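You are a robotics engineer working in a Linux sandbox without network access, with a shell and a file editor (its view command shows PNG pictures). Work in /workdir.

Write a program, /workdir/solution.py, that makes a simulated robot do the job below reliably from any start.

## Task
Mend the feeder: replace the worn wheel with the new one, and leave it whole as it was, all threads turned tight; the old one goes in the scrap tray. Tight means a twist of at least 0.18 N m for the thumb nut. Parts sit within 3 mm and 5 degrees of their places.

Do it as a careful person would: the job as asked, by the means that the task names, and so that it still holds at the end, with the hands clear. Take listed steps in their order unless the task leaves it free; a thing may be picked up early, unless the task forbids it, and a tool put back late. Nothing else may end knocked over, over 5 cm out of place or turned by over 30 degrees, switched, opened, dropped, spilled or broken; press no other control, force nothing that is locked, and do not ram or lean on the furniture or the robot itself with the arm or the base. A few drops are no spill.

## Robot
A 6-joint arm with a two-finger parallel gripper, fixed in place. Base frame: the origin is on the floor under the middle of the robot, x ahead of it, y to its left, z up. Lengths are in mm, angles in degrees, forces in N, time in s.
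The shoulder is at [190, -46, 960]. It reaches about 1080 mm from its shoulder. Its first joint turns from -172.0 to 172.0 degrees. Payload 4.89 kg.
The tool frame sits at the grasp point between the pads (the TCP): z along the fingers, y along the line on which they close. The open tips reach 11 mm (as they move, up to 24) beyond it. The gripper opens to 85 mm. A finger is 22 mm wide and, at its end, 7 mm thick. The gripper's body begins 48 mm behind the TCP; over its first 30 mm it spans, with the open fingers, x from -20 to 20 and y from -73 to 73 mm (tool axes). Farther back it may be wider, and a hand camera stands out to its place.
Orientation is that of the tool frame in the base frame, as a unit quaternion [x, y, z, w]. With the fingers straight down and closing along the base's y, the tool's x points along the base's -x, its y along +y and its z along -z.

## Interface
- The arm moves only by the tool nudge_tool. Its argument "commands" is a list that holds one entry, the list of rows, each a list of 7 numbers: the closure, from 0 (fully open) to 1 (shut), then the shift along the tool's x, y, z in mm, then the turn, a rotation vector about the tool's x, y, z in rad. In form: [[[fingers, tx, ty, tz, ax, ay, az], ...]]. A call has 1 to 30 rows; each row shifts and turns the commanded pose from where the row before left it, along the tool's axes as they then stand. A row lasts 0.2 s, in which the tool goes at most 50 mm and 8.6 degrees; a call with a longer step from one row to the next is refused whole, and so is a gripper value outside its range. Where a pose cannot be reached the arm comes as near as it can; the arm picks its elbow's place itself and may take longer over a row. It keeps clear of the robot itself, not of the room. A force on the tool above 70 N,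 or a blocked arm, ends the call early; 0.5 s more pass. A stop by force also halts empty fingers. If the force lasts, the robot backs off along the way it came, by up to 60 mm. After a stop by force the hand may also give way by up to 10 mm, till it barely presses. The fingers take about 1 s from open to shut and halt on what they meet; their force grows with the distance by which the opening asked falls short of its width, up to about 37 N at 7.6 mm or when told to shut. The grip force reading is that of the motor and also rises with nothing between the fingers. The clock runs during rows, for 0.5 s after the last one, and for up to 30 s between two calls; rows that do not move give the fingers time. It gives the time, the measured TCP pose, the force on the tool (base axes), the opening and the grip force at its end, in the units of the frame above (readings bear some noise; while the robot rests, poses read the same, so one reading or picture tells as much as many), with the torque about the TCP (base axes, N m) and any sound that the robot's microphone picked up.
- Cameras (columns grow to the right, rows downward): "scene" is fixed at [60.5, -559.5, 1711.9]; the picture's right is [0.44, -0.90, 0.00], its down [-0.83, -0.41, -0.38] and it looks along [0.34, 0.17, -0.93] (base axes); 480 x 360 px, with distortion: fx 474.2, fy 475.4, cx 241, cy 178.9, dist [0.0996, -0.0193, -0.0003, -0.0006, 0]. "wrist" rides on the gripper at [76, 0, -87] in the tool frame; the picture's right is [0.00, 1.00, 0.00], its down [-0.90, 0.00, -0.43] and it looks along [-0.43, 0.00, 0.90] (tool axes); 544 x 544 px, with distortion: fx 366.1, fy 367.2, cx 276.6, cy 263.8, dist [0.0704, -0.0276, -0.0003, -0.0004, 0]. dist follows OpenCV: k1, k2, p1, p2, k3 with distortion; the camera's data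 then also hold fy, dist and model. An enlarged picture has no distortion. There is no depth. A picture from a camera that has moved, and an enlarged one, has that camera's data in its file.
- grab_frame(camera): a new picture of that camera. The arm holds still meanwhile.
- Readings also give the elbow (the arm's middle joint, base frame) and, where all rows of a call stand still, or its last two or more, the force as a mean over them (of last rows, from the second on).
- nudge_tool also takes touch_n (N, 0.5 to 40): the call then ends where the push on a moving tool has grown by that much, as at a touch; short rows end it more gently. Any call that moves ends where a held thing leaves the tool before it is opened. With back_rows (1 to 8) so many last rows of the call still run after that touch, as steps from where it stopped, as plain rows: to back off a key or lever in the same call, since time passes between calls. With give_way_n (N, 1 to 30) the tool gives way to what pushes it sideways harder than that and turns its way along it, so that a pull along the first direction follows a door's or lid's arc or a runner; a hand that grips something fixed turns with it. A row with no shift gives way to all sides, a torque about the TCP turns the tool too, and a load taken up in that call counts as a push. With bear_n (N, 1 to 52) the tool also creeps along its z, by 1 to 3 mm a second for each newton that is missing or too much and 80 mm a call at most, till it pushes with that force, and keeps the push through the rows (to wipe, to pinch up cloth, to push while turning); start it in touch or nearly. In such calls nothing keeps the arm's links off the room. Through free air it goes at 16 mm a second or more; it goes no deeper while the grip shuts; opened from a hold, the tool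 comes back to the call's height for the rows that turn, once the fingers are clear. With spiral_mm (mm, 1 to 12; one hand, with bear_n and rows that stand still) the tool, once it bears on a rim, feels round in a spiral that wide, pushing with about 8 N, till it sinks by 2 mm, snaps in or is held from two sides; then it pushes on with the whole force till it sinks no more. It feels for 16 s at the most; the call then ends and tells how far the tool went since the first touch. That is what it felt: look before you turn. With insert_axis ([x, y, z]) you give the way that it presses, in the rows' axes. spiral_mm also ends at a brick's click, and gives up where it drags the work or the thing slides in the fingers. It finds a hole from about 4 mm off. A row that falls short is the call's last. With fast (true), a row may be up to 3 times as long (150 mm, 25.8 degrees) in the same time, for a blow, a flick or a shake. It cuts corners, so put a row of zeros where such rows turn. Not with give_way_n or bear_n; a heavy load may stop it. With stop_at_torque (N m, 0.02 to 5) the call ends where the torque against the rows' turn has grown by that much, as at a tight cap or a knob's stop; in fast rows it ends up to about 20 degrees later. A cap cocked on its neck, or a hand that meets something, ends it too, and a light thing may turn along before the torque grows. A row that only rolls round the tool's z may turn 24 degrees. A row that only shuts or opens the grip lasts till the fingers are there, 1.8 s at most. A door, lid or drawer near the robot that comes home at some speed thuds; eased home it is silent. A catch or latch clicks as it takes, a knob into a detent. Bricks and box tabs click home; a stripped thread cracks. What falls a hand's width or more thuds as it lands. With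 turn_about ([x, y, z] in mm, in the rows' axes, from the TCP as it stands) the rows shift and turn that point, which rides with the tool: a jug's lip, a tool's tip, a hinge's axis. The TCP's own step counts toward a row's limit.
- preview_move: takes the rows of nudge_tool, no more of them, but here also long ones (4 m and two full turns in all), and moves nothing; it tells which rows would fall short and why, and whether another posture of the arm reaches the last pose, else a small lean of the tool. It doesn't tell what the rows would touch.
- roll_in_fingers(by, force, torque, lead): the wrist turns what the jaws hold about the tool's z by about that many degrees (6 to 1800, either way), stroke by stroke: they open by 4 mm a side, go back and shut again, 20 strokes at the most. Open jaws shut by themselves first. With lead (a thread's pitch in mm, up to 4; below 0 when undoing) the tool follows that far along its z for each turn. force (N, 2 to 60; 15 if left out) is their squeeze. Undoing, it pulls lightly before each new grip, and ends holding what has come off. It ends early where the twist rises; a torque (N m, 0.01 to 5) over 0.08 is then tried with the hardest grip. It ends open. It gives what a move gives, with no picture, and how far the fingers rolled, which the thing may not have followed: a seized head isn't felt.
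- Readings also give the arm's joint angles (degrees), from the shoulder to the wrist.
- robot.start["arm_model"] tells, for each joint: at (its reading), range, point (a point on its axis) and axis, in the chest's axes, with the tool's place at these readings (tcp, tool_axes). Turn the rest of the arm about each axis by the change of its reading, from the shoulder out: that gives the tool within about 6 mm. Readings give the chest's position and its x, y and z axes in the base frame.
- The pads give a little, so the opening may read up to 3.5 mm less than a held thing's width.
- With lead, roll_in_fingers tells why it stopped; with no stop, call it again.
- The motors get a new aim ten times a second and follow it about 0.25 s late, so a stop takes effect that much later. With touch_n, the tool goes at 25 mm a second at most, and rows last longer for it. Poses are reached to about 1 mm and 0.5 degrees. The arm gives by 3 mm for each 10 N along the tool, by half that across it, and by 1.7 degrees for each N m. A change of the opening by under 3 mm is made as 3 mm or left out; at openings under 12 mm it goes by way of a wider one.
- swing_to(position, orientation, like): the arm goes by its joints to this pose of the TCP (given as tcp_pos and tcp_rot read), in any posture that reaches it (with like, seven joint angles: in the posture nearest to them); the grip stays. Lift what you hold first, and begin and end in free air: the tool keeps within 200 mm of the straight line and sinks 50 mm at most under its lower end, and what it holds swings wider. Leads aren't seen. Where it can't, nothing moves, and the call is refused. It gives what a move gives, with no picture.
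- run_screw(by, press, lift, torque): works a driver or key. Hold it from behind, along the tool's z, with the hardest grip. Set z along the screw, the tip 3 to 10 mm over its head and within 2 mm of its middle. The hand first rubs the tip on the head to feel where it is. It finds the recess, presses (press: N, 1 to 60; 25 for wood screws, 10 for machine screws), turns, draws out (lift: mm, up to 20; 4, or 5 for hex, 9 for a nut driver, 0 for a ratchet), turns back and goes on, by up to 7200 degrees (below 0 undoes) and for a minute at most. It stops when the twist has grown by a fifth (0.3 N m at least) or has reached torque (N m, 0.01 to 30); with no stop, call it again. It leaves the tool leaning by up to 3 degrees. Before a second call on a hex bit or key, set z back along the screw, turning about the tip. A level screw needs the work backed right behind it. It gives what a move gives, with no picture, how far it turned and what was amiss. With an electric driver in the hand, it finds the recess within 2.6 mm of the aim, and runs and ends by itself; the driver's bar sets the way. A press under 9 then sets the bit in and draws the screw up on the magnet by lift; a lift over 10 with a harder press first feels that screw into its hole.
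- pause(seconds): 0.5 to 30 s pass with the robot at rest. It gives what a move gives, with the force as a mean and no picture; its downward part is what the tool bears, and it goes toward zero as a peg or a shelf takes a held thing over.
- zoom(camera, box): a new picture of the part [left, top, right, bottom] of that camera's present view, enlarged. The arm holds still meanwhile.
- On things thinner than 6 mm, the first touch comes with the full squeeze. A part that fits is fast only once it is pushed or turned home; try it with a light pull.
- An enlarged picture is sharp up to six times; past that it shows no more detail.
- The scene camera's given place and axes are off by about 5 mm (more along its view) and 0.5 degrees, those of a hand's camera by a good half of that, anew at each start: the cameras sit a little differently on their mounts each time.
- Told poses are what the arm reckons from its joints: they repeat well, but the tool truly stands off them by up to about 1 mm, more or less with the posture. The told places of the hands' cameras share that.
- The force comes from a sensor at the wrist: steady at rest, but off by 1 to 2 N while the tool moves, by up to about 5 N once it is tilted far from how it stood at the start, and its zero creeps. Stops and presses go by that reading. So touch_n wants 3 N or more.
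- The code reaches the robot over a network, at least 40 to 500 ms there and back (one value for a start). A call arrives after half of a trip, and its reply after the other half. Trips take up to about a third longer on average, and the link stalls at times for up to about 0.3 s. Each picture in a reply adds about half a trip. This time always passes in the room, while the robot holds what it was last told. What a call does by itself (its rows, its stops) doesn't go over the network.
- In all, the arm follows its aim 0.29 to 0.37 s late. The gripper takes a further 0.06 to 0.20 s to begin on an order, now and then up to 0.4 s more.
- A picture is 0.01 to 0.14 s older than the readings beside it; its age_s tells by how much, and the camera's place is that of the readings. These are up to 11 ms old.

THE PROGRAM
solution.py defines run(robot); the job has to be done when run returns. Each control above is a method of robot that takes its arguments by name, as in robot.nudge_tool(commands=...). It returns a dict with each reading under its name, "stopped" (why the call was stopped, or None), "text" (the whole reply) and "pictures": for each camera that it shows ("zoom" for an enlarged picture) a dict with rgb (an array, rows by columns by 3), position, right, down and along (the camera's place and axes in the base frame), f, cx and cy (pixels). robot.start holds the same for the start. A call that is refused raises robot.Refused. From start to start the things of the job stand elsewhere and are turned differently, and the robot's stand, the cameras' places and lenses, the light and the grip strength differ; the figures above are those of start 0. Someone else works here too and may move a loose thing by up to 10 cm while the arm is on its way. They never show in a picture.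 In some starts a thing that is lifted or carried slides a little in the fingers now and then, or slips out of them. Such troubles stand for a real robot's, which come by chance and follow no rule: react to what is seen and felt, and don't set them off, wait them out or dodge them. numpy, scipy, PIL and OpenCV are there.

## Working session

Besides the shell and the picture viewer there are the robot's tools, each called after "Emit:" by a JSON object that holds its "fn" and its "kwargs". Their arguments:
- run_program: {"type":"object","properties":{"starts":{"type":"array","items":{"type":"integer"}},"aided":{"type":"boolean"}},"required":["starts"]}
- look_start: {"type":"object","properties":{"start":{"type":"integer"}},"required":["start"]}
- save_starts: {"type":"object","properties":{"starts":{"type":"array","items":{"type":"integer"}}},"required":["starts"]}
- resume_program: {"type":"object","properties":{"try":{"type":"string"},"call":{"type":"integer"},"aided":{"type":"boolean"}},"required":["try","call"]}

Start 0 reads:
time_s: 0.0
tcp_pos: [-15.2, -621.6, 1044.3]
tcp_rot: [-0.001, 1.0, -0.001, 0.0]
force: [-0.2, 0.1, -0.1]
moment: [-0.02, -0.03, 0.0]
opening: 85.2
finger_force: 0.1
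joint angles: [-109.3, 17.4, 0.0, 84.2, 101.7, 90.0, -109.3]
elbow: [25.0, -122.0, 1364.8]
chest position: [-0.0, 0.1, 960.0]
chest axes: [[1.0, 0.0004, 0.0], [-0.0004, 1.0, 0.0], [0.0, 0.0, 1.0]]
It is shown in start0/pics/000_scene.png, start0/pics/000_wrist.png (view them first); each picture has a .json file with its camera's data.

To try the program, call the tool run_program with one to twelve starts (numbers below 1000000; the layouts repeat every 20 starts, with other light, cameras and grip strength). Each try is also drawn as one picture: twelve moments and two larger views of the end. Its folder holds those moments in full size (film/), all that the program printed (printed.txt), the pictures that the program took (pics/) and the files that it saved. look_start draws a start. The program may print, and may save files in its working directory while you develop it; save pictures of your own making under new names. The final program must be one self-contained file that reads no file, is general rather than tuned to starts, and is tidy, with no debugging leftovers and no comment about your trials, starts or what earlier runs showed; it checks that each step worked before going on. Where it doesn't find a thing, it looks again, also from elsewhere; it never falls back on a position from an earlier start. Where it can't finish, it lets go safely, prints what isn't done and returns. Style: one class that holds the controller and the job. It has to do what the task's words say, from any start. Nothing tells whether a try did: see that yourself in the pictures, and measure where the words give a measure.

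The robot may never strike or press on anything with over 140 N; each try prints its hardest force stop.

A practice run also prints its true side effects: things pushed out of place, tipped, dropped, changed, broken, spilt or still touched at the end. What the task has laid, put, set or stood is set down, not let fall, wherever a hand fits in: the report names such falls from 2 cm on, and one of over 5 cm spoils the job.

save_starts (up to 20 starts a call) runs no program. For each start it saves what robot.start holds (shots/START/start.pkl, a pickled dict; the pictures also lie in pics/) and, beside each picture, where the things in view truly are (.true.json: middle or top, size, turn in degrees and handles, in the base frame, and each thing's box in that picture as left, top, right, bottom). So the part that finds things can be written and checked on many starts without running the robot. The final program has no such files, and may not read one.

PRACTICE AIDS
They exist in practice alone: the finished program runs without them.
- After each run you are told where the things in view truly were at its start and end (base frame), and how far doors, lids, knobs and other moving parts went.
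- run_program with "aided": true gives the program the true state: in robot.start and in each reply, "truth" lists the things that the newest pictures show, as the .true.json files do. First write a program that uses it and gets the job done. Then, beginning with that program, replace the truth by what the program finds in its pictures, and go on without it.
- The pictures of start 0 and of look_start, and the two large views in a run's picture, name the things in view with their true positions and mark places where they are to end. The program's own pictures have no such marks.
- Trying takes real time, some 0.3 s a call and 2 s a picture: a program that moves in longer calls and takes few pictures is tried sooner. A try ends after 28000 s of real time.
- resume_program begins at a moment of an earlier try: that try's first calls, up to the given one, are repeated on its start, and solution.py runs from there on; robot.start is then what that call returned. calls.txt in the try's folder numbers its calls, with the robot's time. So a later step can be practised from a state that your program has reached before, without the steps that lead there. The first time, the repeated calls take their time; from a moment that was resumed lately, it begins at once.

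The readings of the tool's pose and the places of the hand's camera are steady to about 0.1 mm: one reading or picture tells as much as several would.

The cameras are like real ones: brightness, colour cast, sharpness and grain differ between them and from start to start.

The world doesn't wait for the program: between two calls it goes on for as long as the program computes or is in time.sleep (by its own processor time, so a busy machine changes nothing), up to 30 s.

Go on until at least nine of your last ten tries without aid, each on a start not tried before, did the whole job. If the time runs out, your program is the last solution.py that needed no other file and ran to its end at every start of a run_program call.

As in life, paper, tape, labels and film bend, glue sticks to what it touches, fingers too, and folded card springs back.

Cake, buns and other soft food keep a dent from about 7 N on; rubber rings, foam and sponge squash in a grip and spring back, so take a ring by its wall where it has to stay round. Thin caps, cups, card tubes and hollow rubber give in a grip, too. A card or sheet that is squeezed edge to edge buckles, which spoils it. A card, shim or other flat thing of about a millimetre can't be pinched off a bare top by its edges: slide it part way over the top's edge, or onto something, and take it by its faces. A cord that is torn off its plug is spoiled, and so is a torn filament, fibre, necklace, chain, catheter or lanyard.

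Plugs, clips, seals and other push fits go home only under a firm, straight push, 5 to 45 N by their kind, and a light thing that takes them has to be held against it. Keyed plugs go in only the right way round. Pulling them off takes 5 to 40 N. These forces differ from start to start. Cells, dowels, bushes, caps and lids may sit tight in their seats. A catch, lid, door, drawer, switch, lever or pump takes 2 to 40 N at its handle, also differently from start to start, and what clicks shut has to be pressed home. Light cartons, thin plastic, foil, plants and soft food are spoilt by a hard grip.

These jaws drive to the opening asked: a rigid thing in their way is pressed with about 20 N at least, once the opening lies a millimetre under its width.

```bash
cd /workdir; ls -laR . | head -50; cat start0/pics/*.json; nproc; free -g; python3 -V; pip list 2>/dev/null
```

```text
.:
total 16
drwxr-xr-x  4 agent agent 4096 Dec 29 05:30 .
drwxr-xr-x 22 root  root  4096 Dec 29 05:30 ..
drwxr-xr-x  2 agent agent 4096 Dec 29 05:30 pics
drwxr-xr-x  3 agent agent 4096 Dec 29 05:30 start0

./pics:
total 8
drwxr-xr-x 2 agent agent 4096 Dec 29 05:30 .
drwxr-xr-x 4 agent agent 4096 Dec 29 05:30 ..

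./start0:
total 12
drwxr-xr-x 3 agent agent 4096 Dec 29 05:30 .
drwxr-xr-x 4 agent agent 4096 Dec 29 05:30 ..
drwxr-xr-x 2 agent agent 4096 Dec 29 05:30 pics

./start0/pics:
total 600
drwxr-xr-x 2 agent agent   4096 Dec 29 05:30 .
drwxr-xr-x 3 agent agent   4096 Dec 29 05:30 ..
-rw-r--r-- 1 agent agent    276 Jan  1  1970 000_scene.json
-rw-r--r-- 1 agent agent 235326 Jan  1  1970 000_scene.png
-rw-r--r-- 1 agent agent    276 Jan  1  1970 000_wrist.json
-rw-r--r-- 1 agent agent 360150 Jan  1  1970 000_wrist.png
{"position": [60.5, -559.5, 1711.9], "right": [0.4415, -0.8973, 0.0], "down": [-0.8301, -0.4084, -0.3796], "along": [0.3406, 0.1676, -0.9252], "f": 474.2, "cx": 241.0, "cy": 178.9, "fy": 475.4, "dist": [0.0996, -0.0193, -0.0003, -0.0006, 0], "model": "radial", "age_s": 0.048}{"position": [-92.4, -622.1, 1131.9], "right": [-0.0012, 1.0, -0.0013], "down": [0.9031, 0.0016, 0.4293], "along": [0.4293, -0.0007, -0.9031], "f": 366.1, "cx": 276.6, "cy": 263.8, "fy": 367.2, "dist": [0.0704, -0.0276, -0.0003, -0.0004, 0], "model": "radial", "age_s": 0.031}2
               total        used        free      shared  buff/cache   available
Mem:               3           0           3           0           0           3
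Swap:              0           0           0
Python 3.13.15
```

View /workdir/start0/pics/000_scene.png

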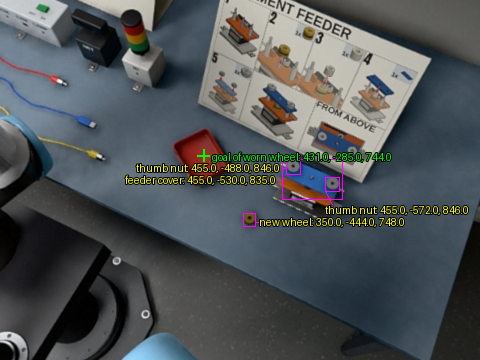

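View /workdir/start0/pics/000_wrist.png

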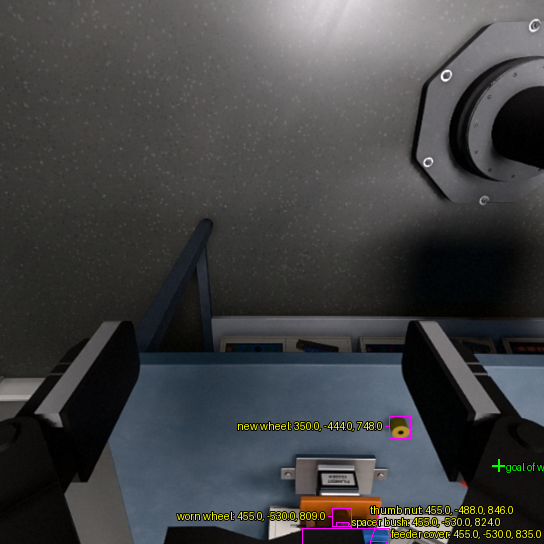

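Emit:
{"fn": "save_starts", "kwargs": {"starts": [0,1,2,3,4,5,6,7,8,9,10,11,12,13,14,15,16,17,18,19]}}

```text
shots/0: start.pkl, pics/000_scene.true.json, pics/000_wrist.true.json
shots/1: start.pkl, pics/000_scene.true.json, pics/000_wrist.true.json
shots/2: start.pkl, pics/000_scene.true.json, pics/000_wrist.true.json
shots/3: start.pkl, pics/000_scene.true.json, pics/000_wrist.true.json
shots/4: start.pkl, pics/000_scene.true.json, pics/000_wrist.true.json
shots/5: start.pkl, pics/000_scene.true.json, pics/000_wrist.true.json
shots/6: start.pkl, pics/000_scene.true.json, pics/000_wrist.true.json
shots/7: start.pkl, pics/000_scene.true.json, pics/000_wrist.true.json
shots/8: start.pkl, pics/000_scene.true.json, pics/000_wrist.true.json
shots/9: start.pkl, pics/000_scene.true.json, pics/000_wrist.true.json
shots/10: start.pkl, pics/000_scene.true.json, pics/000_wrist.true.json
shots/11: start.pkl, pics/000_scene.true.json, pics/000_wrist.true.json
shots/12: start.pkl, pics/000_scene.true.json, pics/000_wrist.true.json
shots/13: start.pkl, pics/000_scene.true.json, pics/000_wrist.true.json
shots/14: start.pkl, pics/000_scene.true.json, pics/000_wrist.true.json
shots/15: start.pkl, pics/000_scene.true.json, pics/000_wrist.true.json
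shots/16: start.pkl, pics/000_scene.true.json, pics/000_wrist.true.json
shots/17: start.pkl, pics/000_scene.true.json, pics/000_wrist.true.json
shots/18: start.pkl, pics/000_scene.true.json, pics/000_wrist.true.json
shots/19: start.pkl, pics/000_scene.true.json, pics/000_wrist.true.json
```

Emit:
{"fn": "look_start", "kwargs": {"start": 1}}

```text
time_s: 0.0
tcp_pos: [232.5, 433.8, 1069.1]
tcp_rot: [0.0, 1.0, 0.0, 0.0]
force: [-0.4, 0.5, 0.0]
moment: [-0.07, -0.05, 0.01]
opening: 85.3
finger_force: 0.0
joint angles: [51.6, -5.1, 0.0, 105.7, 100.5, 90.0, 51.6]
elbow: [31.0, -25.0, 1383.1]
chest position: [0.1, -0.0, 960.0]
chest axes: [[1.0, 0.0, 0.0], [0.0, 1.0, 0.0], [0.0, 0.0, 1.0]]
pictures: runs/002_start1/pics/000_scene.png, runs/002_start1/pics/000_wrist.png
```

```bash
cd /workdir; cat shots/0/pics/000_scene.true.json; echo; cat shots/0/pics/000_wrist.true.json; echo; python3 -c "
import pickle
d=pickle.load(open('shots/0/start.pkl','rb'))
for k,v in d.items():
    if k=='pictures':
        for c,p in v.items(): print(c,{a:(b if a!='rgb' else b.shape) for a,b in p.items()})
    else: print(k,':',v)
"
python3 -c "
import cv2, numpy as np
ims=[cv2.imread(f'shots/{i}/pics/000_scene.png') for i in range(20)]
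print([i.shape for i in ims])
for k in range(2):
  rows=[np.hstack([ims[k*10+r*3+c] if r*3+c<10 else np.zeros_like(ims[0]) for c in range(3)]) for r in range(4)]
  cv2.imwrite(f'pics/all{k}.png',np.vstack(rows))
"
```

```text
{"time_s": 0.0, "things": [{"name": "new wheel", "centre": [350.0, -444.0, 748.0], "size": [24.0, 23.0, 16.0], "yaw": -169.0, "tilt": 0, "foot_top_z": [740.0, 756.0], "box": [243, 213, 255, 226]}, {"name": "spacer bush", "centre": [455.0, -530.0, 824.0], "size": [18.0, 17.0, 13.0], "yaw": -90.0, "tilt": 0, "foot_top_z": [817.0, 830.0]}, {"name": "feeder cover", "centre": [455.0, -530.0, 835.0], "size": [112.0, 40.0, 8.0], "yaw": -90.0, "tilt": 0, "foot_top_z": [831.0, 839.0], "box": [282, 159, 342, 199]}, {"name": "thumb nut", "centre": [455.0, -488.0, 846.0], "size": [26.0, 25.0, 15.0], "yaw": -90.0, "tilt": 0, "foot_top_z": [839.0, 854.0], "box": [286, 160, 300, 174]}, {"name": "thumb nut", "centre": [455.0, -572.0, 846.0], "size": [26.0, 25.0, 15.0], "yaw": -90.0, "tilt": 0, "foot_top_z": [839.0, 854.0], "box": [325, 177, 339, 191]}, {"name": "worn wheel", "centre": [455.0, -530.0, 809.0], "size": [24.0, 23.0, 16.0], "yaw": -90.0, "tilt": 0, "foot_top_z": [801.0, 817.0]}, {"name": "scrap tray", "top": [431.0, -285.0, 744.0], "size": [104.0, 84.0], "yaw": -124.0}]}
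{"time_s": 0.0, "things": [{"name": "new wheel", "centre": [350.0, -444.0, 748.0], "size": [24.0, 23.0, 16.0], "yaw": -169.0, "tilt": 0, "foot_top_z": [740.0, 756.0], "box": [389, 416, 410, 438]}, {"name": "spacer bush", "centre": [455.0, -530.0, 824.0], "size": [18.0, 17.0, 13.0], "yaw": -90.0, "tilt": 0, "foot_top_z": [817.0, 830.0], "box": [336, 522, 348, 526]}, {"name": "feeder cover", "centre": [455.0, -530.0, 835.0], "size": [112.0, 40.0, 8.0], "yaw": -90.0, "tilt": 0, "foot_top_z": [831.0, 839.0], "box": [302, 528, 389, 546]}, {"name": "thumb nut", "centre": [455.0, -488.0, 846.0], "size": [26.0, 25.0, 15.0], "yaw": -90.0, "tilt": 0, "foot_top_z": [839.0, 854.0], "box": [370, 541, 386, 546]}, {"name": "thumb nut", "centre": [455.0, -572.0, 846.0], "size": [26.0, 25.0, 15.0], "yaw": -90.0, "tilt": 0, "foot_top_z": [839.0, 854.0]}, {"name": "worn wheel", "centre": [455.0, -530.0, 809.0], "size": [24.0, 23.0, 16.0], "yaw": -90.0, "tilt": 0, "foot_top_z": [801.0, 817.0], "box": [332, 508, 351, 526]}, {"name": "scrap tray", "top": [431.0, -285.0, 744.0], "size": [104.0, 84.0], "yaw": -124.0}]}
stopped : None
text : time_s: 0.0
tcp_pos: [-15.2, -621.6, 1044.3]
tcp_rot: [-0.001, 1.0, -0.001, 0.0]
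force: [-0.2, 0.1, -0.1]
moment: [-0.02, -0.03, 0.0]
opening: 85.2
finger_force: 0.1
joint angles: [-109.3, 17.4, 0.0, 84.2, 101.7, 90.0, -109.3]
elbow: [25.0, -122.0, 1364.8]
chest position: [-0.0, 0.1, 960.0]
chest axes: [[1.0, 0.0004, 0.0], [-0.0004, 1.0, 0.0], [0.0, 0.0, 1.0]]
time_s : 0.0
tcp_pos : [-15.2, -621.6, 1044.3]
tcp_rot : [-0.001, 1.0, -0.001, 0.0]
force : [-0.2, 0.1, -0.1]
moment : [-0.02, -0.03, 0.0]
opening : 85.2
finger_force : 0.1
joint angles : [-109.3, 17.4, 0.0, 84.2, 101.7, 90.0, -109.3]
elbow : [25.0, -122.0, 1364.8]
chest position : [-0.0, 0.1, 960.0]
chest axes : [[1.0, 0.0004, 0.0], [-0.0004, 1.0, 0.0], [0.0, 0.0, 1.0]]
scene {'position': array([  60.5, -559.5, 1711.9]), 'right': array([ 0.4415, -0.8973,  0.    ]), 'down': array([-0.8301, -0.4084, -0.3796]), 'along': array([ 0.3406,  0.1676, -0.9252]), 'f': 474.2, 'cx': 241.0, 'cy': 178.9, 'fy': 475.4, 'dist': array([ 0.0996, -0.0193, -0.0003, -0.0006,  0.    ]), 'model': 'radial', 'age_s': 0.048, 'rgb': (360, 480, 3)}
wrist {'position': array([ -92.4, -622.1, 1131.9]), 'right': array([-0.0012,  1.    , -0.0013]), 'down': array([0.9031, 0.0016, 0.4293]), 'along': array([ 4.293e-01, -7.000e-04, -9.031e-01]), 'f': 366.1, 'cx': 276.6, 'cy': 263.8, 'fy': 367.2, 'dist': array([ 0.0704, -0.0276, -0.0003, -0.0004,  0.    ]), 'model': 'radial', 'age_s': 0.031, 'rgb': (544, 544, 3)}
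arm_model : {'at': [-109.27, 17.43, 0.0, 84.21, 101.71, 90.01, -109.3], 'range': [[-170.0, 170.0], [-95.0, 112.0], [0.0, 0.0], [2.0, 164.0], [-66.0, 273.0], [-170.0, 170.0], [-175.0, 175.0]], 'point': [[60.0, 0.0, 0.0], [190.3, -45.6, 0.0], [190.3, -45.6, 0.0], [24.6, -122.5, 405.5], [-102.1, -484.9, 326.3], [17.7, -526.8, 326.3], [-15.3, -621.3, 226.5]], 'axis': [[0.0, 0.0, 1.0], [0.944, -0.3301, 0.0], [0.0, 0.0, 0.0], [0.944, -0.3301, 0.0], [-0.944, 0.3301, 0.0], [0.3301, 0.944, -0.0011], [-0.0005, -0.0009, -1.0]], 'slides': [False, False, False, False, False, False, False], 'tcp': [-15.4, -621.5, 84.4], 'tool_axes': [[-1.0, -0.0005, 0.0005], [-0.0005, 1.0, -0.0009], [-0.0005, -0.0009, -1.0]]}
[(360, 480, 3), (360, 480, 3), (360, 480, 3), (360, 480, 3), (360, 480, 3), (360, 480, 3), (360, 480, 3), (360, 480, 3), (360, 480, 3), (360, 480, 3), (360, 480, 3), (360, 480, 3), (360, 480, 3), (360, 480, 3), (360, 480, 3), (360, 480, 3), (360, 480, 3), (360, 480, 3), (360, 480, 3), (360, 480, 3)]
```

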